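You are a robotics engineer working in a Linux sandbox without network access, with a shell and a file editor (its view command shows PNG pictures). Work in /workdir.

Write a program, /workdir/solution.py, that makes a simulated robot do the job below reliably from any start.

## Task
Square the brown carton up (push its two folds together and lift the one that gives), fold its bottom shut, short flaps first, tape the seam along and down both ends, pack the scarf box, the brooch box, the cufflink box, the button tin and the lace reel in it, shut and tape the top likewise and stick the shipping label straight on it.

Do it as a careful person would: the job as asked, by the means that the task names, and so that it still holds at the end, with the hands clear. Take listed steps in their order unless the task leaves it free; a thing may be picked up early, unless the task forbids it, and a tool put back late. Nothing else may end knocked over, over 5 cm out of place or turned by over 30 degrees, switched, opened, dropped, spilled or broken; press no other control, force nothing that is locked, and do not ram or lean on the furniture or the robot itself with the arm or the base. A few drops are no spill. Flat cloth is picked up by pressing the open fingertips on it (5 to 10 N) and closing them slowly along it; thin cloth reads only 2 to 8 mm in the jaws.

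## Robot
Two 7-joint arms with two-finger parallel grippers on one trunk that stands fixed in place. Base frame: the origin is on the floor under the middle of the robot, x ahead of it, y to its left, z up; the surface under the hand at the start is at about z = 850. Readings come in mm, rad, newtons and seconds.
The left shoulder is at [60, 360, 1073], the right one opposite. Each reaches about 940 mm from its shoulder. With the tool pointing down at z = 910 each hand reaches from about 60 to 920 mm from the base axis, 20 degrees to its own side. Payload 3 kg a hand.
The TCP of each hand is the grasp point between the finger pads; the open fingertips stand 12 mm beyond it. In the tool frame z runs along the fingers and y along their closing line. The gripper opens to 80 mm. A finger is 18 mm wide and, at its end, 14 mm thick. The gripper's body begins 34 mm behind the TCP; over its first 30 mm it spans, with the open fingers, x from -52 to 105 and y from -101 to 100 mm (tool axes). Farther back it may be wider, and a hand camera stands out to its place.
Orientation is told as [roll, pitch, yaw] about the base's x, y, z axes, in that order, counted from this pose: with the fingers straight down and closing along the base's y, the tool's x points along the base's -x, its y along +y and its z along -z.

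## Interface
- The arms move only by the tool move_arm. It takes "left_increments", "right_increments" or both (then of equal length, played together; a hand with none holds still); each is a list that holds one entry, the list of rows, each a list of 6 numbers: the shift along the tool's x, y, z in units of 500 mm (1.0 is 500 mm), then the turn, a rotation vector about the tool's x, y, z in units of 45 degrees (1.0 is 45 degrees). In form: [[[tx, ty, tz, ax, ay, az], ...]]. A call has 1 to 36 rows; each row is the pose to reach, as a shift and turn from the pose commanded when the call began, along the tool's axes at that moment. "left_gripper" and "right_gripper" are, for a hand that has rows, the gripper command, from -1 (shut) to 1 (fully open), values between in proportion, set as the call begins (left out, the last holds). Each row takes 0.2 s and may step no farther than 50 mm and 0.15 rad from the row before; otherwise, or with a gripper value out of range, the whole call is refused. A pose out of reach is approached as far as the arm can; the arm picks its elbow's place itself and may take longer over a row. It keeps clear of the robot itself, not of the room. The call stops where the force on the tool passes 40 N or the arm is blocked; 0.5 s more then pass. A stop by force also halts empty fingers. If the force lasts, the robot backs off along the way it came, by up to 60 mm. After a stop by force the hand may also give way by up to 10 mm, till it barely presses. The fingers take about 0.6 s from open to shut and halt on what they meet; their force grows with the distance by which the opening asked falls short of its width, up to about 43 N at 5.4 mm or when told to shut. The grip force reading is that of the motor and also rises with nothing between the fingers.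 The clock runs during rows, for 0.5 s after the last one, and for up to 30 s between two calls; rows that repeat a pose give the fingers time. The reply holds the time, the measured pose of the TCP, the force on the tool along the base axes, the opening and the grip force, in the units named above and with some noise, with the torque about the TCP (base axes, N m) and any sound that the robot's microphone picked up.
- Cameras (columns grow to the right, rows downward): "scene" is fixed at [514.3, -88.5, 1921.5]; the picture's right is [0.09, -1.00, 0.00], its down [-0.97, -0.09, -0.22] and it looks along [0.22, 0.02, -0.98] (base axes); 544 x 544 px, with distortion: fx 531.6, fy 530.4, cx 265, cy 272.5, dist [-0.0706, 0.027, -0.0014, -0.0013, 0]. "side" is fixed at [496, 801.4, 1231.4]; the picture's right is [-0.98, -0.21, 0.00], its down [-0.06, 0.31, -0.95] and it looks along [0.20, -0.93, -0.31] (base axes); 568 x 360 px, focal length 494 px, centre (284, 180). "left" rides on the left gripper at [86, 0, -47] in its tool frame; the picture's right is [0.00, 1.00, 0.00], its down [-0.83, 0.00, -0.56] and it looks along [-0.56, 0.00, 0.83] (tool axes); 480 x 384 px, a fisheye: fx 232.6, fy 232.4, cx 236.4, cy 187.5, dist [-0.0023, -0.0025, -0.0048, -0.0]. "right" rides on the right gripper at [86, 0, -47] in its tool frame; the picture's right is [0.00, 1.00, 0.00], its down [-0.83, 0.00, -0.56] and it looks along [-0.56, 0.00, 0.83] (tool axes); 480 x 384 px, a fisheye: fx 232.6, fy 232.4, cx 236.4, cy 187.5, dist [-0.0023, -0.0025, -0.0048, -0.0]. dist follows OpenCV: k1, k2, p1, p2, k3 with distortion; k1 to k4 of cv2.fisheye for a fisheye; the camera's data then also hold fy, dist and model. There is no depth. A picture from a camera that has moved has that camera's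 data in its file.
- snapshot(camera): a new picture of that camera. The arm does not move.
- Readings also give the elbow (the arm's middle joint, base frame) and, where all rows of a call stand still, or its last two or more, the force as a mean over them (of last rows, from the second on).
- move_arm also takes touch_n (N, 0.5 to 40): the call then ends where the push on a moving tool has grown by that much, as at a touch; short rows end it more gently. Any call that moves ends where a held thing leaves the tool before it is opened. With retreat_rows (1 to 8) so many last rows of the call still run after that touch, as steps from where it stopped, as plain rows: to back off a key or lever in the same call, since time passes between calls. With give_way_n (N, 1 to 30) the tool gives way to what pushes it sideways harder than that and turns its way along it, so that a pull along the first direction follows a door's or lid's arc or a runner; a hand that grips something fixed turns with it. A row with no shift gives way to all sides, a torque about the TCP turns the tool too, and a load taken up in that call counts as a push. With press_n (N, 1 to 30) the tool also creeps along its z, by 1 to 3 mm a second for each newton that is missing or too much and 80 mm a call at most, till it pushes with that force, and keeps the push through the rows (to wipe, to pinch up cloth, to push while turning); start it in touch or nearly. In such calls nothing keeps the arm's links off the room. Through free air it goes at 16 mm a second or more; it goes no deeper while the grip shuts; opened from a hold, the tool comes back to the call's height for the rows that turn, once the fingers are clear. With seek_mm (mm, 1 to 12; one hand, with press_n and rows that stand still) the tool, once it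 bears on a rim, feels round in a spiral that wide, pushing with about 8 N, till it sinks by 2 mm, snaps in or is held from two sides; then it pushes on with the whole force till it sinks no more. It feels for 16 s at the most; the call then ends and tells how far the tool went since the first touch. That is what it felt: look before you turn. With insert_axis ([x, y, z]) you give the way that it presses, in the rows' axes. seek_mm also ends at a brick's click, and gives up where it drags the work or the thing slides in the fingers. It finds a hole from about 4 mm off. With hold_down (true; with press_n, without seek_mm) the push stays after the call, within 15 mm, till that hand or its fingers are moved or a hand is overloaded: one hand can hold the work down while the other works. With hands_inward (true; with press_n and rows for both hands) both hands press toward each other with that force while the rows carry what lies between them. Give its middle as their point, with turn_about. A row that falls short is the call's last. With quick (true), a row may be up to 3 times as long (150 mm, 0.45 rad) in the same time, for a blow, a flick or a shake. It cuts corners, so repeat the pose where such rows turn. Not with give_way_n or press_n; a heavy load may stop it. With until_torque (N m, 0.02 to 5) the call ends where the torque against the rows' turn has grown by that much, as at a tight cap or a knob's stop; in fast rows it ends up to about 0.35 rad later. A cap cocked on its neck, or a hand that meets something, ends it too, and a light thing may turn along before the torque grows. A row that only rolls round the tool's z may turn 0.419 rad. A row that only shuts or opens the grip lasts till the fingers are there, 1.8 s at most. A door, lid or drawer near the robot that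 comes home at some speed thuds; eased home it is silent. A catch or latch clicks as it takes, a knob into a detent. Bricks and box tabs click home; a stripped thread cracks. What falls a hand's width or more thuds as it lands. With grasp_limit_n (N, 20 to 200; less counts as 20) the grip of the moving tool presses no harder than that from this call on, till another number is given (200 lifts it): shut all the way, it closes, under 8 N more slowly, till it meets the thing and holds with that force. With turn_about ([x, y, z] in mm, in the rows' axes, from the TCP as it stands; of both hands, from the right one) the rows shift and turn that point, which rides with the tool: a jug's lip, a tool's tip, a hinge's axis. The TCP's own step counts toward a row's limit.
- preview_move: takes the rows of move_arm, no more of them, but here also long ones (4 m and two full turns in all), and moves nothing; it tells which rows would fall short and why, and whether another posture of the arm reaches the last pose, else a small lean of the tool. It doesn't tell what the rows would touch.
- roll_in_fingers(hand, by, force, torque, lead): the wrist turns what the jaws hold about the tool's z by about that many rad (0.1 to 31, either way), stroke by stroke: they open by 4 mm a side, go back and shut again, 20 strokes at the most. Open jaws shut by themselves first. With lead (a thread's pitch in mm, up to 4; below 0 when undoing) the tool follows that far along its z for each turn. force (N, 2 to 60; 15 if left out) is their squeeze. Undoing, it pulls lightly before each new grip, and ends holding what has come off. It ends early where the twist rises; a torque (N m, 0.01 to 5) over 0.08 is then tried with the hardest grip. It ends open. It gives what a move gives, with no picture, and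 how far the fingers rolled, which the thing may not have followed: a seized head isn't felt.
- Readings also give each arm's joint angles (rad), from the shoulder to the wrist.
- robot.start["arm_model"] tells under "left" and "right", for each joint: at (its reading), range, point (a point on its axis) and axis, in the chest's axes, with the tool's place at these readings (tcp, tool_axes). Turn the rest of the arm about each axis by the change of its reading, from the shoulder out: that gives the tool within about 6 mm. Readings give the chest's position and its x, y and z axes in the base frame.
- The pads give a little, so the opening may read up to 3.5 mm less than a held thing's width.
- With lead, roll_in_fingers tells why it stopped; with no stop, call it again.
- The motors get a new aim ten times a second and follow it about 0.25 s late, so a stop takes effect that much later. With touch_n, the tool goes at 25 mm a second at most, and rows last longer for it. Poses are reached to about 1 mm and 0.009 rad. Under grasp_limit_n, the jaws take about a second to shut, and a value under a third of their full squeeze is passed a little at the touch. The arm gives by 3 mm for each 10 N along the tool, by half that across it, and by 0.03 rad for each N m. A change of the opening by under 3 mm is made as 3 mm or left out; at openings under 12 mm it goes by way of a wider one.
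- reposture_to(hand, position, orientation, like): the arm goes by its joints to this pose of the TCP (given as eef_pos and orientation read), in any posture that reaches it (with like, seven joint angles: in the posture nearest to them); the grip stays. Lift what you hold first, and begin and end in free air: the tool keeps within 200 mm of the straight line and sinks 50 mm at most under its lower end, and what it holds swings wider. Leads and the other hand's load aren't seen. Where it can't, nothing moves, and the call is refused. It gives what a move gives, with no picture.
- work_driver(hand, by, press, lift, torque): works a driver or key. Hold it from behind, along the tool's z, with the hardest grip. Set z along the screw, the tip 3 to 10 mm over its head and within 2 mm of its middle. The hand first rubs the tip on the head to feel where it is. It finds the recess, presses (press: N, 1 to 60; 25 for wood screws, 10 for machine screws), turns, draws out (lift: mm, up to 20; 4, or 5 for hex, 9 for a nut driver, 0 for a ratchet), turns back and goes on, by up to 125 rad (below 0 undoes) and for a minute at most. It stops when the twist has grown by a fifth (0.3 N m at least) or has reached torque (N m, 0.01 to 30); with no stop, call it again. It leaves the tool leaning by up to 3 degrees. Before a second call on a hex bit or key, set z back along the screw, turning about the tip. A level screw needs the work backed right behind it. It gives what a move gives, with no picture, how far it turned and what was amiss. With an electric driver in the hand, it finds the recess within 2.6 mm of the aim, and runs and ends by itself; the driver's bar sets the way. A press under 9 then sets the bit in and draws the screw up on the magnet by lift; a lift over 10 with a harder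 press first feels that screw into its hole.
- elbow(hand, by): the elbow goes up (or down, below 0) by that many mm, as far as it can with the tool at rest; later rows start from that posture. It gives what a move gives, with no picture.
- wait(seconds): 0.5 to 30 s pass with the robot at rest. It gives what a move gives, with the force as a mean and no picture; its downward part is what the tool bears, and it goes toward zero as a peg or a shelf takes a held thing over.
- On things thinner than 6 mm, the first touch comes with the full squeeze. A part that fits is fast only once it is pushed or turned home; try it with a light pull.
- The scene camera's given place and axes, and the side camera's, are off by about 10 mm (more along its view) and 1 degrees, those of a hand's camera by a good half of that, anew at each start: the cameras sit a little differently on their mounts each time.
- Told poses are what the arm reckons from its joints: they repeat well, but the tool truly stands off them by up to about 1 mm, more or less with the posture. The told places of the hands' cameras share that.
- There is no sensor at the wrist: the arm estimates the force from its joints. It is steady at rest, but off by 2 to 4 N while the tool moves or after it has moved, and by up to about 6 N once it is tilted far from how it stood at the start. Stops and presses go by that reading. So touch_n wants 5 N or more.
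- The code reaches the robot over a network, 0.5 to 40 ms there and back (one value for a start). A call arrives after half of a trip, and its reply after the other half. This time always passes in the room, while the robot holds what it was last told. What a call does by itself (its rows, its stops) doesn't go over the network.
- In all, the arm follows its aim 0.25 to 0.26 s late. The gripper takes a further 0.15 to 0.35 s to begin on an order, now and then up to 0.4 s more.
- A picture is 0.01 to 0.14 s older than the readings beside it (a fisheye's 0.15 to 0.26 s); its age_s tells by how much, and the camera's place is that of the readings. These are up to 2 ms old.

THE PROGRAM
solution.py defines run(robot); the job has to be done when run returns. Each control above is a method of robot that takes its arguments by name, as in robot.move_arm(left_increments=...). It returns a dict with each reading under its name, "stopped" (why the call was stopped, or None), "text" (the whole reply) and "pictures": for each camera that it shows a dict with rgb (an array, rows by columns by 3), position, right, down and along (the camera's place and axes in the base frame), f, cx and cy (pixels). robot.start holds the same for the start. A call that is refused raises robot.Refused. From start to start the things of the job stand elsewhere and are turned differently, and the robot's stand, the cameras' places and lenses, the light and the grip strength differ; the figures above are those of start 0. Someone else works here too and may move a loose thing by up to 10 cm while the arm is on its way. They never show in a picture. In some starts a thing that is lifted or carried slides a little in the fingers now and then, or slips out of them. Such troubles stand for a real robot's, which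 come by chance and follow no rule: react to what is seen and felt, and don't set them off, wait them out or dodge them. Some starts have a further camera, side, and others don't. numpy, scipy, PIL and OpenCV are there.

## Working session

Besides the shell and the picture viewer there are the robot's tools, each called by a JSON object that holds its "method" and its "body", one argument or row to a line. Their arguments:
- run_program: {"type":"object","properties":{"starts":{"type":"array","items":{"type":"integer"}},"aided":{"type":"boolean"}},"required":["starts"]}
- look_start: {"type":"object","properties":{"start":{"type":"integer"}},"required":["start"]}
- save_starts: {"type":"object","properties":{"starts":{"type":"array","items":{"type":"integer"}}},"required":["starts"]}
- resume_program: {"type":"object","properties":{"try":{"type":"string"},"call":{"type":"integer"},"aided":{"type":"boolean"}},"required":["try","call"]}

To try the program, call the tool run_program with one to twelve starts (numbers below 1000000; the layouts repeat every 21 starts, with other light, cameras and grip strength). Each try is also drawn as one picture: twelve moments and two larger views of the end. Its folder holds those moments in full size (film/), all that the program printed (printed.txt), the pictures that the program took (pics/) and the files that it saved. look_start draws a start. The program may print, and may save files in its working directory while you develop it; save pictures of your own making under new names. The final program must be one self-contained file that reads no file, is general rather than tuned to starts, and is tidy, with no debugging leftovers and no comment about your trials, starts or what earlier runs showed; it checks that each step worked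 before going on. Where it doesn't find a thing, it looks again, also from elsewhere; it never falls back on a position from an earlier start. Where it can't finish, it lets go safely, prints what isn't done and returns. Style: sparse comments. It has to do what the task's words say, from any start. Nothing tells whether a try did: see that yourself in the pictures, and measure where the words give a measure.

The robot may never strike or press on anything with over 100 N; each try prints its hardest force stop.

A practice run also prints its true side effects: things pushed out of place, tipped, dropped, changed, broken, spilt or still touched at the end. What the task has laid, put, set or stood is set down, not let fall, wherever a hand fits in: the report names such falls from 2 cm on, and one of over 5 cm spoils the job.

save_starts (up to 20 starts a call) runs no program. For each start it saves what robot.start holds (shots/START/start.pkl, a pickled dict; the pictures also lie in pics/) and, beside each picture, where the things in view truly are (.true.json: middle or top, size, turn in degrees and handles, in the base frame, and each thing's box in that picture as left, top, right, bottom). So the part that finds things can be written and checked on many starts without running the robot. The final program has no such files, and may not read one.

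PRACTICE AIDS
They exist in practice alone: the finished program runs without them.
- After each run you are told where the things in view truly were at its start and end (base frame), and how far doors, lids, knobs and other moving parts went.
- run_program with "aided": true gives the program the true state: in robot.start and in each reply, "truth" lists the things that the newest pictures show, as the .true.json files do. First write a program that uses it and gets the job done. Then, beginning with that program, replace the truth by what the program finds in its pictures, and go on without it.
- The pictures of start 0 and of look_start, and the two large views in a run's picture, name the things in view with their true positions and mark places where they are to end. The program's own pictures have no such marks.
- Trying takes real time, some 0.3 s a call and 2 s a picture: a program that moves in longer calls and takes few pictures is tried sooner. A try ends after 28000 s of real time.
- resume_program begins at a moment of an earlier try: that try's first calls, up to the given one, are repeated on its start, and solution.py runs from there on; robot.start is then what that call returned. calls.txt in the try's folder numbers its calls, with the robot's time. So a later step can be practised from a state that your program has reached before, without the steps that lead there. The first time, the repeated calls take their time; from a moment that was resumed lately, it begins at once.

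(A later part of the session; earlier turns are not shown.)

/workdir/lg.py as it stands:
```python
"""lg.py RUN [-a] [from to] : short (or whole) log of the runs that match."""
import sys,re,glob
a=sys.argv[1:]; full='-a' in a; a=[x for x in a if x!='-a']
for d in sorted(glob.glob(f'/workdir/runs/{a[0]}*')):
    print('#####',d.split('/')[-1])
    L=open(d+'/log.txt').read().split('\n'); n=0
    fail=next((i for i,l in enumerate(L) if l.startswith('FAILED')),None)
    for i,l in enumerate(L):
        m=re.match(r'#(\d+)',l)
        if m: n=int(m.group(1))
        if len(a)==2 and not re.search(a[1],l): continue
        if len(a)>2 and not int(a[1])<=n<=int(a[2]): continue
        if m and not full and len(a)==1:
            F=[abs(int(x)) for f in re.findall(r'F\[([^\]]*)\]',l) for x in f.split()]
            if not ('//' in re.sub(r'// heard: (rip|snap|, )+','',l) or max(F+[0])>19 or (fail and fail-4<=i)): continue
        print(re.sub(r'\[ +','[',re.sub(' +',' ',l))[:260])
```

```bash
cd /workdir && cat src/o_pack.py src/p_label.py src/f_find.py
```

```text
# The hand only fits into the carton's middle, so the things are stacked there:
# size, colour, place across the carton, height of what it rests on, lean of the hand, grip off the middle, gap at release.
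THINGS = {
    "scarf box": ((110, 50, 28), (68, 134, 125), -14, 3.5, 29.5, 12, 12),
    "brooch box": ((50, 45, 26), (212, 113, 138), -43, 31.5, 31, -4, 4),
    "cufflink box": ((55, 40, 30), (57, 66, 104), 14, 31.5, 13, 12, 9),
    "button tin": ((52, 52, 30), (212, 166, 54), -43, 57.5, 26, 0, 3),
    "lace reel": ((52, 52, 30), (220, 207, 183), 14, 61.5, 5, 0, 3),
}


def wound(T):
    """How far the left wrist is turned from the middle of its range."""
    return wrap(heading(T) - 120)


def swing(start, goal, count=6):
    """Poses from start to goal whose camera does not pass the end of the wrist's range."""
    yaw = wound(goal) - wound(start)
    unwound = pose(goal[:3, 3], rot(Z, -yaw) @ goal[:3, :3])
    way = [(blend(start, unwound, t), t) for t in np.linspace(0, 1, count + 1)[1:]]
    return [pose(T[:3, 3], rot(Z, yaw * t) @ T[:3, :3]) for T, t in way]


def holding(name):
    """The hand in the frame of a thing, which lies at the middle of its top, x along its length."""
    size, _, _, _, lean, off, _ = THINGS[name]
    return leaning(vec(off, 0, -16 - 3 * (size[0] == size[1])), -X, lean, -1)


def higher(T, by):
    """With its wrist far out, the arm can only rise if it also draws back."""
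    return shifted(T, max(0, by) * vec(-np.interp(apply(T, -260 * Z)[0], (660, 800), (0, 0.7)), 0, 1))


def raised(grip, height):
    """Over a grip, and away from the carton."""
    return higher(shifted(grip, vec(0, 0.4 * max(0, height - 35), min(height, 70))), height - 70)


def posture(A, T):
    """The left arm's joints at a pose, and how far (mm) they miss it."""
    return A.chain["left"].solve(T, (0, 0.6, 0, 1.6, 0, 1.2, math.radians(wound(T) - 50)), 0.1, held=[0])


def in_reach(A, T):
    """The pose, drawn back until the left arm isn't stretched."""
    while posture(A, T)[0][3] < 0.75 and T[0, 3] > 500:
        T = shifted(T, -15 * X)
    return T


def reach_for(A, name, T, walls, others):
    """Of the ways to grip a thing, one that the arm reaches well and that keeps it off the rest. Returns the hand and the thing's width in it."""
    size, chain, options = THINGS[name][0], A.chain["left"], []
    for roll, turn in itertools.product((0, 6, 12, 20), range(0, 360, 20 if size[0] == size[1] else 90 if size[0] < 60 else 180)):
        grip, along, width = T @ pose(R=rot(Z, turn)) @ holding(name), T[:3, :3] @ rot(Z, turn) @ X, size[turn % 180 == 0]
        grip = turned(grip, grip[:3, 3], along, -roll * np.sign(along[1]))
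        points = hand_points([raised(grip, h) for h in (0, 35, 70, 110)], width + 20)
        cost = abs(wound(grip) - 100) + 2 * roll**2 + 80 * max(0, 10 - clearance(points, walls)) + 40 * max(0, 3 - clearance(points, others))
        options.append((cost, len(options), grip, width))
    best = math.inf, None, None
    for cost, _, grip, width in sorted(options):
        if cost < best[0]:
            q, miss = posture(A, grip)
            _, points, axes = chain.forward(q)
            wrist = points[5] + np.outer((-80, -40, 0, 40, 80), axes[5])
            cost += 3000 * max(0, 0.35 - min(*(q - chain.low), *(chain.high - q))) + 30 * max(0, 70 - clearance(wrist, walls))
            if miss < 1 and cost < best[0]:
                best = cost, grip, width
    require(best[1] is not None, f"the {name} is out of reach")
    return best[1:]


def over(A, T):
    """Takes the left hand to a high pose without winding its wrist up."""
    up = higher(A.cmd["left"], TABLE + 225 - A.cmd["left"][2, 3])
    return [in_reach(A, P) for P in (up, *swing(up, T))]


def search(A, room, name):
    """Looks for a thing from several sides. Returns its frame, or None if it lies in the carton."""
    B, size, colour = room.carton, *THINGS[name][:2]
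    for target, side in (((680, 130), -20), ((720, 330), 0), ((800, 150), 20), ((620, 480), 20)):
        view = A.look("left", over(A, viewing(vec(*target, TABLE), 360, side, 68)), grip=80)
        view.blocks += [(B @ F, half) for F, half in carton(RIM_UP, 90, 0, 0, -36, -50)[1]]
        found = [find_thing([view], name, target, 210, base) for base in (0, 7)]
        T, score = next((f for f in found[1:] if f[0] is not None and on_mat(room, f[0])), found[0])
        if score > SURE:
            return T
        if side < 0:
            view = A.look("left", over(A, viewing(apply(B, 50 * Z), 280, heading(B) - 10, 72)))
            if patches([view], colour, 45, size[1] / 2, B[:2, 3], 80)[0][1] > 0.15:
                return None
    raise Failed(f"the {name} isn't to be seen")


def on_mat(room, T):
    return cv2.pointPolygonTest(room.mat[:, :2].astype(np.float32), (float(T[0, 3]), float(T[1, 3])), False) > 0


def stays(view, name, T, base):
    """Whether the thing's edges fit that place about as well as any place near it."""
    here, near = (fit([view], solid(THINGS[name][0], base), spot(T), spread)[2] for spread in ((2, 2), (45, 20)))
    return here > 0.85 * near


def pick(A, room, name, wary):
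    """Takes a thing if it still lies where it was last seen. Returns its width in the fingers, or None."""
    walls = [(room.carton @ F, half) for F, half in carton(RIM_UP, 90, 0, 0, -38, -50)[1]]
    others = [(F @ pose(-THINGS[n][0][2] / 2 * Z), vec(*THINGS[n][0]) / 2) for n, F in room.things.items() if n != name]
    before = room.things[name]
    grip, _ = reach_for(A, name, before, walls, others)
    view = A.look("left", [*over(A, raised(grip, 170)), in_reach(A, raised(grip, 70))], grip=80)
    base = 7 * on_mat(room, before)
    T, score = find_thing([view], name, before[:2, 3], 120, base)
    room.things[name] = T if score > SURE else search(A, room, name)
    if score <= SURE or gap(before, T)[0] > 20:
        return None
    grip, width = reach_for(A, name, T, walls, others)
    if gap(A.cmd["left"], grip)[1] > 0.5:
        A.go("left", over(A, raised(grip, 170)))
    A.go("left", [in_reach(A, raised(grip, 70)), raised(grip, 35)], grip=width + 20)
    between = not A.go("left", grip, step=5, hold=1, touch_n=15) and (not wary or stays(A.look("left"), name, T, base))
    if between and abs(A.grip("left", 0, grasp_limit_n=20) - width + 1) < 4:
        return width
    A.grip("left", width + 25)
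    A.go("left", [raised(grip, 35), in_reach(A, raised(grip, 70))])
    return None


def put_in(A, B, name, width):
    """Returns whether the thing is then seen in its place."""
    size, _, y, base, lean, _, drop = THINGS[name]
    place = B @ pose(vec(0, y, base + size[2] + drop), rot(Z, -90 if lean > 10 else -100)) @ holding(name)
    here, above = A.cmd["left"], shifted(place, (TABLE + 225 - place[2, 3]) * Z)
    A.go("left", [raised(here, 35), in_reach(A, raised(here, 110))])
    A.go("left", over(A, shifted(above, vec(-20, 220, 0))) + [above])
    A.go("left", shifted(place, 40 * Z), step=20)
    A.go("left", place, step=5, touch_n=12)
    A.grip("left", width + 14)
    view = A.look("left", [shifted(A.cmd["left"], 30 * Z), above], step=20)
    return find_thing([view], name, apply(B, y * Y)[:2], 40, base)[1] > 0.1


def pack(A, room, name):
    for attempt in range(10):
        width = pick(A, room, name, attempt < 4)
        if width:
            try:
                placed = put_in(A, room.carton, name, width)
            except Slipped:
                placed = False
                A.go("left", A.cmd["left"], hold=8)
            room.things[name] = None if placed else search(A, room, name)
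        if room.things[name] is None:
            del room.things[name]
            return
    raise Failed(f"the {name} can't be carried")


def reaching(pitch):
    """Axes of the right hand with its fingers forward and down, one jaw above the other."""
    return aim(vec(cos(pitch), 0, -sin(pitch)), -Y)


def take_label(A, L):
    def near(x, y, z, pitch=30):
        return L @ pose(vec(x - 39, y + 10, z + 5) - reaching(40) @ TIP, reaching(pitch))

    # The wrist is nearly straight here, so the arm takes a posture in which it bends up and down.
    A.ready("right", near(-130, 0, 220), A.chain["right"].solve(near(0, 0, 0, 40), (-0.65, 0.8, 0.8, 1.5, -1.57, 0.3, -0.4), held=[0])[0])
    for _ in range(3):
        poses = near(-70, 0, 120), near(-110, 50, 190), near(-110, -50, 190)
        L = locate(A, "right", "the label", poses, lambda views: find_label(views, L[:2, 3], 130), 0.5)
        A.go("right", [near(-70, 0, 120), near(-30, 0, 10, 40)], grip=44)
        if not A.go("right", near(0, 0, 0, 40), step=5, hold=1, touch_n=15) and A.grip("right", 0) < 4:
            A.go("right", [near(-10, 0, 20, 40), near(-20, 0, 60, 40)], step=6)
            if A.width("right") > 0.15:
                A.go("right", near(-60, 0, 150), step=15)
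                return
        A.grip("right", 44)
        A.go("right", near(-40, 0, 10, 40), step=10)
    raise Failed("the fingers miss the label")


def stick_label(A, B):
    L = B @ pose(vec(-5, -27, RIM_UP + CARD))

    def hold(pitch, z):
        return L @ pose(vec(-19, 10, z) - reaching(pitch) @ vec(0, 0, 32), reaching(pitch))

    def dab(x, z):
        return L @ pose(vec(x, 0, z + 10.5), DOWN)

    A.move([steadying(B, 45, RIM_UP + z) for z in (170, 25)], [shifted(hold(30, 100), vec(40, -150, 10)), hold(30, 100)], step=20)
    A.go("left", steadying(B, 45, RIM_UP - 2), step=5)
    A.go("right", [hold(30, 70), hold(32, 45), hold(40, 22)], step=6)
    A.go("right", [hold(50, 3), hold(50, -4), hold(50, 1)], step=3)
    A.grip("right", 14)
    here = A.cmd["right"]
    A.go("right", [shifted(here, -d * here[:3, 2]) for d in (10, 20, 30, 90)], step=10)
    A.go("left", [steadying(B, 45, RIM_UP + 60), shifted(steadying(B, 0, RIM_UP + 200), 200 * B[:3, 1])])
    A.ready("right", dab(-45, 190))
    A.go("right", dab(-45, 30), grip=30)
    for x in (-45, 0, 45):
        A.go("right", [dab(x, 8), dab(x, -4)], step=6, hold=1)
        A.go("right", dab(x, 8))
    A.go("right", dab(0, 100))


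def heading(T):
    return math.degrees(math.atan2(T[1, 0], T[0, 0]))


def spot(T):
    return vec(T[0, 3], T[1, 3], heading(T))


def likeness(view, colour):
    """How much each pixel has that colour, whatever the light."""
    image = np.log(cv2.GaussianBlur(view.pic["rgb"].astype(np.float32), (0, 0), 1) + 12)
    off = image - np.log(vec(*colour) + 12).astype(np.float32)
    shade = off.mean(2, keepdims=True)
    return np.exp(-((off - shade) ** 2).sum(2) / 0.06 - (shade[..., 0] / 0.8) ** 4)


def patches(views, colour, height, radius, middle, reach, count=1):
    """The places within reach of the middle where a patch of that colour and radius lies at that height, best first."""
    cell = 4.0
    xs, ys = (c + np.arange(-r - 40, r + 41, cell) for c, r in zip(middle, np.broadcast_to(reach, 2)))
    points = np.stack([*np.meshgrid(xs, ys), np.full((len(ys), len(xs)), TABLE + height)], -1)
    shown = [v.sees(points) for v in views]
    share = sum(sample(v.pic, points, likeness(v, colour)) * s for v, s in zip(views, shown)) / (sum(shown) + 0.3)
    rate = cv2.GaussianBlur(share, (0, 0), 0.5 * radius / cell) - 0.7 * cv2.GaussianBlur(share, (0, 0), 1.5 * radius / cell)
    rate, points = rate[10:-10, 10:-10], points[10:-10, 10:-10]
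    peaks = rate == cv2.dilate(rate, np.ones((13, 13)))
    return [(points[peaks][i, :2], rate[peaks][i]) for i in np.argsort(-rate[peaks])[:count]]


def rigid(edges, *blocks):
    return lambda: (edges, blocks)


def find_edge(views):
    """The x of the table's front edge."""
    edge = rigid(outline([(0, -500, 0), (0, 500, 0)], False, 16))
    place, _, score = max((fit(views, edge, (x, 0, 0), ((12, 0), 2)) for x in range(450, 660, 20)), key=lambda f: f[2])
    return place[0], score


def flat_edges():
    parts = [outline([(40, -125.7, 10), (259, -125.7, 7), (259, 125.7, 7), (40, 125.7, 10)], False),
             outline([(40, -121.6, 10), (-107, -123, 6), (-107, 123, 6), (40, 121.6, 10)], False)]
    parts += [outline([(u, 53 * side, 10), (u, 121 * side, 10)], False, 4) for u in (37.5, 42.5) for side in (1, -1)]
    return carried(pose(-75 * X), np.vstack(parts))


def find_flat(views, near, spread):
    """The frame of the flat carton's lower long wall, x towards the fold that lifts."""
    place, _, score = fit(views, rigid(flat_edges()), spot(near @ pose(75 * X)), spread)
    return on_table(*place) @ pose(-75 * X), score


def find_mat(views):
    """The corners of the mat that the things lie on."""
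    (middle, _), = patches(views, (125, 88, 105), 5, 110, (740, 230), (180, 200))
    corners = [(-95, -126, 5), (95, -126, 5), (95, 126, 5), (-95, 126, 5)]
    place, _, score = fit(views, rigid(outline(corners)), (*middle, 0), (45, 90))
    return apply(on_table(*place), corners), score


def find_gun(views, near=(780, -440), reach=(140, 180)):
    edges = np.vstack([circle(0, 0, 53, 38.3), circle(0, 0, 53, 53.5),
                       outline([(-76, -16, 41), (-187, -16, 41), (-187, -38, 41), (-76, -38, 41)], False, 5)])
    found = []
    for middle, _ in patches(views, (175, 52, 45), 53, 38, near, reach, 2):
        place, _, score = fit(views, rigid(edges), (*middle, 0), (20, 40))
        found.append((on_table(*place) @ pose(vec(-36, -10, 29)), score))
    return max(found, key=lambda f: f[1])


def find_label(views, near=(910, -350), reach=(130, 150), height=75, yaw=0):
    """The label, by default on its feeder, x along its length and away from the robot."""
    found = []
    for middle, _ in patches(views, (205, 200, 192), height, 40, near, reach, 3):
        place, _, score = fit(views, rigid(rectangle((-58, 58), (-38.5, 38.5), height, 6)), (*middle, yaw), (40, 25))
        found.append((shifted(on_table(*place), height * Z), score))
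    return max(found, key=lambda f: f[1])


def tape_share(view, B, top):
    """The share of the seam that has the tape's warmer colour on both of its sides."""
    rgb = plan_view(view.pic, B @ pose(top * Z), np.arange(-102, 103, 4.0), vec(-52, 52, -8, 8)) + 12.0
    warmth = np.log(rgb[..., 0] / rgb[..., 2])
    return (warmth[2:].min(0) > np.median(warmth[:2]) + 0.12).mean()


def solid(size, base):
    """The edges and the body of a box or, if it is as long as wide, of a drum."""
    x, y, top = size[0] / 2, size[1] / 2, base + size[2]
    if x == y:
        return rigid(np.vstack([circle(0, 0, top, x), circle(0, 0, base, x, 14)]), block(pose(), (-22, 22), (-22, 22), (base - 1, top - 1)))
    posts = [outline([(a, b, base), (a, b, top)], False) for a in (-x, x) for b in (-y, y)]
    return rigid(np.vstack([rectangle((-x, x), (-y, y), top, 5), rectangle((-x, x), (-y, y), base), *posts]),
                 block(pose(), (-x, x), (-y, y), (base, top)))


SURE = 0.18


def find_thing(views, name, near, reach, base=7):
    """The middle of a thing's top, x along its length, and how well both its edges and its colour fit."""
    size, colour = THINGS[name][:2]
    found = []
    for middle, share in patches(views, colour, base + size[2], size[1] / 2, near, reach, 3):
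        if share > 0.04:
            place, _, score = fit(views, solid(size, base), (*middle, 0), (12 + (size[0] - size[1]) / 2, 90 * (size[0] != size[1])))
            found.append((shifted(on_table(*place), (base + size[2] + 1) * Z), score * share**0.5))
    return max(found, key=lambda f: f[1], default=(None, 0))


@functools.cache
def sheet(length, height):
    return np.vstack([outline([(-length / 2, y, 0), (-length / 2, y, height), (length / 2, y, height), (length / 2, y, 0)], step=12)
                      for y in (0, CARD)])


def carton(rim, shear, *flaps, frame=pose()):
    """The standing carton about its middle, x along it. Its upper flaps (near, far, left, right) are folded inwards by these angles."""
    across, end = SHORT / 2 * vec(cos(shear), sin(shear), 0), vec(sin(shear), -cos(shear), 0)
    sides = ((-LONG / 2 * X, -end, SHORT, SUNK), (LONG / 2 * X, end, SHORT, SUNK), (across, Y, LONG, 0), (-across, -Y, LONG, 0))
    panels = []
    for (middle, out, length, sunk), angle in zip(sides, flaps):
        side = frame @ pose(middle, np.column_stack([vec(out[1], -out[0], 0), out, Z]))
        panels += [(side @ pose(sunk * Z), length, rim - 2 * sunk), (turned(side @ pose((rim - sunk) * Z), apply(side, vec(0, CARD / 2, rim - sunk)), side[:3, 0], angle), length - 5, FLAP)]
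    return (np.vstack([carried(T, sheet(length, height)) for T, length, height in panels]),
            [block(T, (-length / 2, length / 2), (0, CARD), (0, height)) for T, length, height in panels])


def skewed(shear):
    """The middle of a sheared carton, seen from where it would be if it were squared about its left wall."""
    return pose(SHORT / 2 * vec(-cos(shear), 1 - sin(shear), 0))


def find_carton(views, near, rim, shape, play, spread=(12, 6)):
    place, shape, score = fit(views, functools.partial(carton, rim), spot(near @ skewed(shape[0])), spread, shape, play)
    return on_table(*place) @ inv(skewed(shape[0])), shape, score


def find_tube(views, near):
    """The frame of the opened carton that lies on its long wall, and the angle at which its short walls stand."""
    lying = pose(vec(0, -FLAP - WALL / 2, SHORT / 2 + CARD), rot(X, -90))
    place, shape, score = fit(views, lambda a: carton(RIM_DOWN, 180 - a, 0, 0, 0, 0, frame=lying @ skewed(180 - a)), spot(near), (25, 10), (50,), (45,))
    return on_table(*place), shape[0], score
```

```bash
cd /workdir && python3 lg.py 076_start38 -a 108 150 | cut -c1-260; ls runs 2>/dev/null | tail; ls
```

```text
##### 076_start38
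#108 223s fold_flaps:922 |l [579 16 1072] F[-6 6 2] w3.4 |r [660 -100 1038] F[1 -4 9] w79.6 :: W87 b[90 90 -33 41] t[- - 2 -] at [665 -40 978] -12
#109 227s fold_flaps:923 |r [678 -221 1107] F[1 0 0] w79.8 :: W87 b[83 88 -33 40] t[0 - - 1] at [666 -41 978] -11
#110 228s fold_flaps:924 |r [683 -186 1068] F[0 -1 0] w79.8 :: W87 b[83 88 -33 40] t[0 - - -] at [666 -42 978] -11
#111 235s fold_flaps:925 |r [704 -77 1046] F[-2 -2 10] w80.0 :: W90 b[90 90 87 40] t[- - 2 -] at [674 -35 977] -6
#112 236s fold_flaps:926 |l [584 36 1083] F[0 2 -1] w4.0 |r [704 -78 1046] F[-1 -2 8] w80.0 :: W90 b[90 90 88 17] t[- - 3 -] at [675 -35 977] -7
#113 238s fold_flaps:927 |l [584 37 1083] F[-1 1 1] w46.2 |r [704 -77 1046] F[0 0 8] w79.8 :: W90 b[90 90 87 11] t[- - 4 -] at [675 -35 976] -8
#114 240s fold_flaps:928 |l [598 18 1092] F[0 1 2] w46.5 |r [704 -77 1045] F[0 -2 7] w79.6 :: W90 b[90 90 88 14] t[- - 4 -] at [675 -35 976] -7
#115 243s fold_flaps:929 |l [590 -24 1044] F[2 2 9] w46.5 :: W90 t[0 - - -] at [674 -37 976] -7
#116 245s fold_flaps:930 |l [590 -25 1044] F[2 1 10] w46.5 |r [685 -176 1153] F[1 1 0] w79.8 :: W90 t[0 - - -0] at [674 -37 976] -7
#117 248s watch:846 |l [589 -25 1044] F[1 1 9] w46.5 |r [606 -123 1209] F[0 0 0] w79.8 :: W90 t[0 - - -0] at [674 -37 977] -7
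SEEN p17 carton [675.4 -38.7 -6.4] [88 90 90 90 90] score 0.44 err [1.3 -1.3 0.1] [-2. 0. 0. 0. -0.] cpu 0.2
=== 3 tape_bottom t=247.7
#119 251s take_gun:975 reposture_to |l [589 -25 1044] F[1 1 10] w46.5 q[-0.6 0.9 1.6 2.1 -1.7 1.1 1.4] |r [622 -444 1155] F[0 1 2] w79.8 q[0. 0.1 -0.2 1.8 0. 1.4 -0.1] :: W90 t[0 - - -0] at [674 -37 977] -6
#120 253s take_gun:978 |l [589 -25 1044] F[3 -1 9] w46.5 |r [681 -444 1041] F[-1 0 2] w79.8 :: W90 t[0 - - -] at [674 -38 976] -7
SEEN p18 gun [751.3 -445.2 -0.5] err [0.3 -0.2 -0.5] score 0.52 cpu 0.2
#122 255s take_gun:982 |l [589 -25 1044] F[2 2 9] w46.5 |r [703 -461 927] F[1 0 2] w44.8 :: W90 t[0 - - -] at [674 -37 977] -7
#123 256s grip_handle:960 |l [589 -25 1044] F[2 2 9] w46.5 |r [702 -461 901] F[0 1 3] w44.8 :: W90 t[0 - - -] at [674 -37 977] -7
#124 258s grip_handle:960 |l [589 -25 1044] F[2 2 9] w46.5 |r [703 -461 901] F[-1 1 4] w21.9 g21 :: W90 t[0 - - -] at [674 -37 976] -6
#125 263s drag_gun:968 |l [589 -25 1044] F[1 1 9] w46.5 |r [618 -396 902] F[-1 -1 0] w21.9 :: W90 t[0 - - -] at [674 -37 976] -6
#126 265s drag_gun:969 |l [589 -25 1044] F[1 1 9] w46.5 |r [618 -395 904] F[0 -1 0] w44.8 :: W90 t[0 - - -] at [674 -37 976] -6
#127 267s take_gun:985 |l [589 -25 1044] F[1 1 8] w46.5 |r [619 -394 891] F[-1 2 1] w44.8 :: W90 t[0 - - -] at [674 -37 976] -7
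#128 268s grip_handle:960 |l [589 -25 1044] F[1 1 8] w46.5 |r [618 -395 878] F[-3 2 3] w44.8 :: W90 t[0 - - -] at [674 -37 977] -7
#129 270s grip_handle:960 |l [589 -25 1044] F[1 1 8] w46.5 |r [618 -394 878] F[-4 3 4] w22.0 g21 :: W90 t[0 - - -] at [674 -37 976] -7
#130 271s take_gun:988 |l [589 -25 1044] F[2 0 8] w46.4 |r [618 -395 908] F[-1 1 -4] w22.0 :: W90 t[0 - - -] at [674 -37 976] -6
#131 279s tape_seam:1044 |l [589 -25 1044] F[1 0 9] w46.4 |r [822 -53 1233] F[1 -1 -4] w22.0 :: W90 t[0 - - -] at [674 -38 977] -6
#132 280s tape_seam:1045 |l [589 -25 1044] F[3 1 16] w46.4 :: W90 t[0 - - -] at [673 -37 977] -7
#133 281s tape_seam:1046 |l [589 -25 1044] F[2 0 16] w46.4 |r [829 -55 1163] F[2 0 -3] w22.0 :: W90 t[0 - - -] at [673 -37 977] -7
#134 282s tape_seam:1047 elbow |l [589 -25 1044] F[2 0 15] w46.4 q[-0.6 0.9 1.6 2.1 -1.7 1.1 1.4] |r [829 -54 1162] F[2 -1 -3] w22.0 q[0.1 0.7 0.1 1.1 1.2 1.1 1.4] // right hand out of reach, approached as far as the arm can: row 1 :: W90 t[0 - - -] at [673 -3
#135 283s tape_end:1022 |l [589 -25 1044] F[2 0 16] w46.4 |r [829 -54 1163] F[2 -1 -3] w22.0 :: W90 t[0 - - -] at [673 -37 977] -7
#136 284s tape_end:1023 |l [588 -24 1044] F[1 1 15] w46.4 |r [810 -53 1163] F[5 -1 -3] w22.0 :: W90 t[0 - - -] at [673 -37 977] -7
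#137 288s tape_end:1025 |l [588 -24 1044] F[-1 1 16] w46.4 |r [802 -52 1215] F[6 -1 -6] w22.4 :: W90 t[0 - - -] at [673 -37 978] -7
#138 289s tape_end:1028 |l [589 -25 1044] F[2 1 16] w46.4 |r [829 -54 1215] F[0 -1 -4] w22.0 :: W90 t[0 - - -] at [673 -37 977] -7
#139 290s tape_end:1022 |l [589 -25 1044] F[2 1 15] w46.4 |r [829 -54 1163] F[0 0 -2] w22.0 :: W90 t[0 - - -] at [673 -37 977] -7
#140 292s tape_end:1023 |l [588 -25 1044] F[0 3 16] w46.4 |r [810 -53 1163] F[4 0 -3] w22.0 :: W90 t[0 - - -] at [673 -37 977] -7
#141 296s tape_end:1025 |l [588 -25 1044] F[-1 2 16] w46.4 |r [800 -52 1215] F[4 -1 -5] w22.8 :: W90 t[0 - - -] at [673 -37 977] -7
#142 297s tape_end:1028 |l [589 -25 1044] F[2 0 16] w46.4 |r [829 -54 1215] F[0 -1 -3] w22.0 :: W90 t[0 - - -] at [673 -37 977] -7
#143 299s tape_end:1022 |l [589 -25 1044] F[2 1 16] w46.4 |r [829 -55 1163] F[0 0 -2] w22.0 :: W90 t[0 - - -] at [673 -37 977] -7
#144 300s tape_end:1023 |l [588 -24 1044] F[0 1 16] w46.4 |r [810 -52 1163] F[6 -1 -3] w22.0 :: W90 t[0 - - -] at [673 -37 977] -7
#145 304s tape_end:1025 |l [588 -25 1044] F[-2 1 16] w46.4 |r [797 -51 1216] F[4 1 -5] w23.0 :: W90 t[0 - - -] at [673 -37 977] -7
#146 306s tape_end:1028 |l [589 -24 1044] F[2 1 16] w46.4 |r [829 -55 1214] F[1 1 -3] w22.0 :: W90 t[0 - - -] at [673 -37 977] -7
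FAILED ['main:1650', 'tape_bottom:1413', 'tape:1580', 'tape:1405', 'tape_seam:1048'] no tape sticks to the carton's end
[-0.6 0.9 1.6 2.1 -1.7 1.1 1.4] [0.1 0.7 0.1 0.9 1.2 1.2 1.5]
#150 308s let_go:1464 |l [589 -24 1044] F[3 2 14] w46.4 |r [829 -115 1275] F[1 2 -3] w22.0 :: W90 t[0 - - -] at [674 -37 976] -7
075_start34
075_start35
076_start36
076_start38
076_start39
076_start40
076_start41
076_start42
076_start52
076_start56
__pycache__
build.sh
dev.py
dry.py
ed.py
exp
fit.py
fix1.py
fix2.py
fix3.py
fix4.py
fix5.py
fix6.py
last.sh
lg.py
mk.py
mont.py
mounts.pkl
pics
q.py
runs
shots
solution.py
src
src_ctx10
src_ctx11
src_ctx9
start0
t1.py
t10.py
t11.py
t12.py
t13.py
t14.py
t15.py
t16.py
t17.py
t18.py
t19.py
t2.py
t20.py
t21.py
t22.py
t23.py
t24.py
t25.py
t26.py
t27.py
t28.py
t29.py
t3.py
t30.py
t31.py
t32.py
t33.py
t34.py
t35.py
t36.py
t37.py
t38.py
t4.py
t5.py
t6.py
t7.py
t8.py
t9.py
up.py
v
walls.py
```

```bash
cd /workdir && cat src/dbg.py; ls runs/076_start38 runs/076_start38/film; cat runs/076_start38/printed.txt | tail -5
```

```text
import pickle, time, traceback, re, json
np.set_printoptions(precision=1, suppress=True, linewidth=200)
_n = [0]
_log = open("log.txt", "w", buffering=1)
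_log2 = open("replies.txt", "w", buffering=1)
_print = print


def print(*a):
    _print(*a, file=_log)


def keep(A, camera, name=None):
    r = A.robot.snapshot(camera=camera)
    pic = r["pictures"][camera]
    _n[0] += 1
    name = f"p{_n[0]:02d}_{name or camera}"
    A.truth = r.get("truth")
    if A.truth is not None: A.last["truth"] = A.truth
    pickle.dump({"pic": pic, "truth": r.get("truth"), "mount": A.mount.get(camera), "state": {k: v for k, v in A.last.items() if k != "pictures"}}, open(name + ".pkl", "wb"))
    cv2.imwrite(name + ".png", pic["rgb"][:, :, ::-1])
    return pic


Arms.picture = keep
USE_TRUTH = False
FIRST, LAST, STATE = 0, 99, None


def true_carton(A, B, rim):
    F, a = true_front(A)
    if F is None: return None
    T = truth(A); C = true_box(A); flipped = C[2, 2] < 0
    yaw = heading(C); back = abs(wrap(yaw - heading(B))) > 90
    shear = a if flipped else 180 - a
    e = "b" if flipped else "t"
    order = ["left", "right"][::-1 if back else 1] + ["front", "back"][::-1 if back != flipped else 1]
    flaps = [T.get(f"c {n} {e}", {}).get("now", np.nan) for n in order]
    M = on_table(*C[:2, 3], yaw + 180 * back) @ pose(vec(75 * cos(shear), 75 * sin(shear) - 75, 0))
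    return M, vec(shear, *flaps)


def err(name, T, dyaw=0):
    t = [t for t in _A.truth or [] if t["name"] == name]
    if not t or T is None: return None
    e = spot(inv(on_table(*t[0]["centre"][:2], t[0]["yaw"] + dyaw)) @ T); e[2] = wrap(e[2], 180)
    return e


def spy(name, show):
    f = globals()[name]

    def g(*a, **k):
        t0 = time.process_time()
        r = f(*a, **k)
        try: print(f"SEEN p{_n[0]} {name[5:]}", *show(a, r), "cpu %.1f" % (time.process_time() - t0))
        except Exception as e: print("SEEN", name, "?", repr(e))
        return r
    globals()[name] = g


def show_carton(a, r):
    t = true_carton(_A, r[0], a[2])
    pickle.dump((len(a[0]), r[0], a[2], r[1]), open(f"p{_n[0]:02d}.fit", "wb"))
    return [spot(r[0]), r[1].round().astype(int), "score %.2f" % r[2], *(["err", spot(inv(t[0]) @ r[0]), (r[1] - t[1]).round()] if t else [])]


def show_tube(a, r):
    F0, s = true_front(_A)
    return [spot(r[0]), "%.0f score %.2f" % r[1:], *(["err", spot(inv(flat(_A)) @ r[0]), round(r[1] - s)] if F0 is not None else [])]


spy("find_carton", show_carton)
spy("find_tube", show_tube)
spy("find_edge", lambda a, r: ["%.0f score %.2f" % r])
spy("find_mat", lambda a, r: [r[0][:, :2].round().ravel(), "score %.2f" % r[1]])
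spy("find_flat", lambda a, r: [spot(r[0]), "err", err("brown carton", r[0]), "score %.2f" % r[1]])
spy("find_gun", lambda a, r: [spot(r[0]), "err", err("red tape gun", r[0]), "score %.2f" % r[1]])
spy("find_label", lambda a, r: [spot(r[0]), "err", err("shipping label", r[0], 90), "score %.2f" % r[1]])
spy("find_thing", lambda a, r: [a[1], None if r[0] is None else spot(r[0]), "err", err(a[1], r[0]), "score %.2f" % r[1]])


spy("stays", lambda a, r: [a[1], r])
spy("tape_share", lambda a, r: ["%.2f" % r])
_tape = tape
ENDS = False


def tape(A, room, rim):
    _tape(A, room, rim)
    if not ENDS: return
    B = room.carton
    try:
        A.look("right", viewing(apply(B, vec(-END, 0, rim - 40)), 190, heading(B) + 50, 38))
        A.go("right", viewing(apply(B, (rim - 10) * Z), 300, heading(B) + 65, 50))
        A.look("right", viewing(apply(B, vec(END, 0, rim - 40)), 170, heading(B) + 110, 68))
    except Failed as e: print("ENDS", e); A.look("right")
    pickle.dump((B, rim), open(f"p{_n[0]:02d}.ends", "wb"))
    A.go("right", viewing(apply(B, (rim - 10) * Z), 300, heading(B) + 65, 50))


class Spy:
    """Logs every call of the robot."""

    def __init__(self, robot):
        self.robot, self.n = robot, 0

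    def __getattr__(self, name):
        f = getattr(self.robot, name)
        if name in ("start", "Refused"): return f

        def g(**k):
            self.n += 1
            frames = [fr for fr in traceback.extract_stack() if fr.filename == traceback.extract_stack()[-1].filename]
            where = [fr for fr in frames if fr.name not in ("g", "play", "move", "<dictcomp>", "go", "grip", "look", "ready", "reposture", "keep", "by_flaps", "roll", "<listcomp>", "<lambda>", "set_elbow", "locate", "seen_again")][-1]
            r = f(**k)
            if name != "snapshot": log_reply(self.n, where, name, k, r)
            return r
        return g


def log_reply(n, where, name, k, r):
    s = f"#{n} {r['clock']:.0f}s {where.name}:{where.lineno}" + ("" if name == "move_arm" else " " + name)
    for h in HANDS:
        F = np.array(r[h + "_force"])
        if h + "_increments" in k or k.get("hand") == h or np.linalg.norm(F) > 6:
            s += f" |{h[0]} {np.round(r[h + '_eef_pos']).astype(int)} F{F.round().astype(int)} w{r[h + '_grip_width']:.1f}"
            if h + "_gripper" in k and r[h + "_grasp_force"] > 3: s += f" g{r[h + '_grasp_force']:.0f}"
            if name != "move_arm": s += f" q{np.array(r[h + '_joint angles'])}"
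    for line in r["text"].split("\n"):
        if not line.startswith(("stops so far", "clock", "left_", "right_", "chest", "right joints", "left joints")): s += " // " + line[:130]
    if r.get("truth"): s += " ::" + brief(types.SimpleNamespace(last=r))
    print(re.sub(r"\[ +", "[", re.sub(" +", " ", s)))
    _log2.write(json.dumps({"n": n, "where": f"{where.name}:{where.lineno}", **{a: b for a, b in r.items() if a != "pictures"}}, default=lambda x: np.asarray(x).tolist()) + "\n")


def brief(A):
    T = truth(A); B = true_box(A)
    s = f" W{true_front(A)[1]:.0f}"
    for e in "bt":
        v = [f"{T[f'c {n} {e}']['now']:.0f}" if f"c {n} {e}" in T else "-" for n in ("left", "right", "front", "back")]
        if set(v) - {"-", "90"}: s += f" {e}[" + " ".join(v) + "]"
    if B is not None:
        s += f" at {B[:3,3].round().astype(int)} {math.degrees(math.atan2(B[1,0],B[0,0])):.0f}"
        if abs(B[2, 2]) < 0.9995: s += f" v{(B[:3,2]*100).round().astype(int)}"
    return s


def main(A):
    global _room
    room = types.SimpleNamespace(gun_in_hand=False)
    first = FIRST if A.last["clock"] > 1 else 0
    if first:
        A.mount, room, A.cmd = pickle.loads(STATE)
    _room = room
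    for i, step in enumerate(STEPS.values()):
        if first <= i <= LAST:
            pickle.dump((A.mount, room, A.cmd), open(f"state{i}.bin", "wb"))
            print(f"=== {i} {step.__name__} t={A.last['clock']:.1f}")
            step(A, room)
            if i == 0: print("ROOM flat", spot(room.flat), "work", spot(room.work))
    pickle.dump((A.mount, room, A.cmd), open(f"state{LAST + 1}.bin", "wb"))
    print(f"=== end t={A.last['clock']:.1f}")


def truth(A):
    return {t["name"].replace("brown carton", "c").replace("bottom", "b").replace("top", "t").replace(" flap", ""): t for t in (A.last.get("truth") or [])}


def say(A):
    print(A.joints("left"), A.joints("right"))


def true_front(A):
    """Front wall frame (u, v, w) and shear angle."""
    T = truth(A)
    W = [v["now"] if "back" not in k else 180 - v["now"] for k, v in T.items() if k.endswith("wall") and "now" in v]
    a = W[0] if W else 90.0
    e = vec(math.cos(math.radians(a)), 0, math.sin(math.radians(a))); n = vec(e[2], 0, -e[0]); h = vec(0, 0, 1.75)
    M, P = [], []
    def add(k, f, m):
        if k in T and f in T[k]: M.append(m); P.append(T[k][f])
    add("c", "centre", vec(0, 0, 0)); add("c inside", "top", vec(0, -44, 76.75))
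    add("c right wall", "pivot", 110*X + h); add("c back wall", "pivot", 110*X + h + 150*e); add("c left wall", "pivot", -110*X + h + 150*e)
    for s, k in ((1, "t"), (-1, "b")):
        add("c front " + k, "pivot", s*50.7*Y); add("c back " + k, "pivot", s*50.7*Y + 2*h + 150*e)
        add("c right " + k, "pivot", s*46.6*Y + 110*X + h + 75*e + 1.75*n); add("c left " + k, "pivot", s*46.6*Y - 110*X + h + 75*e - 1.75*n)
    if len(M) < 3: return None, a
    M, P = np.array(M), np.array(P, float)
    R = Rotation.align_vectors(P - P.mean(0), M - M.mean(0))[0].as_matrix()
    return pose(P.mean(0) - R @ M.mean(0), R), a


def true_box(A):
    F, a = true_front(A)
    if F is None: return None
    return pose(apply(F, vec(75*math.cos(math.radians(a)), 0, 1.75 + 75*math.sin(math.radians(a)))), F[:3, :3] @ np.column_stack([X, -Z, Y]))


def box(A):
    T = true_box(A)
    yaw = wrap(math.degrees(math.atan2(T[1, 0], T[0, 0])), 180)
    return pose(vec(*T[:2, 3], 850), rot(Z, yaw))


def flat(A):
    F0 = true_front(A)[0]
    return pose(vec(*F0[:2, 3], 850), rot(Z, math.degrees(math.atan2(F0[1, 0], F0[0, 0]))))


def run(robot):
    if "arm_model" not in robot.start:
        robot.start["arm_model"] = MODEL
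    global _A
    A = _A = Arms(Spy(robot))
    A.truth = None
    try:
        main(A)
    except (Failed, robot.Refused) as e:
        print("FAILED", [f"{f.name}:{f.lineno}" for f in traceback.extract_tb(e.__traceback__)][1:-1], str(e)[:400])
        print(A.joints("left"), A.joints("right"))
        for cam in ("left", "right", "scene"): keep(A, cam)
        let_go(A, _room)
runs/076_start38:
calls.txt
film
film.png
log.txt
p01_left.pkl
p01_left.png
p02_right.pkl
p02_right.png
p03_left.pkl
p03_left.png
p04_right.pkl
p04_right.png
p05_left.pkl
p05_left.png
p06_right.pkl
p06_right.png
p07_left.pkl
p07_left.png
p08_right.pkl
p08_right.png
p09_left.pkl
p09_left.png
p10_right.pkl
p10_right.png
p11_right.pkl
p11_right.png
p12_left.pkl
p12_left.png
p13_right.pkl
p13_right.png
p14_left.pkl
p14_left.png
p15.fit
p15_right.pkl
p15_right.png
p16.fit
p16_right.pkl
p16_right.png
p17.fit
p17_right.pkl
p17_right.png
p18_right.pkl
p18_right.png
p19_left.pkl
p19_left.png
p20_right.pkl
p20_right.png
p21_scene.pkl
p21_scene.png
pics
printed.txt
replies.txt
solution.py
state0.bin
state1.bin
state2.bin
state3.bin

runs/076_start38/film:
00_0s.png
01_27s.png
02_45s.png
03_77s.png
04_97s.png
05_116s.png
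06_145s.png
07_172s.png
08_202s.png
09_253s.png
10_296s.png
11_340s.png
```

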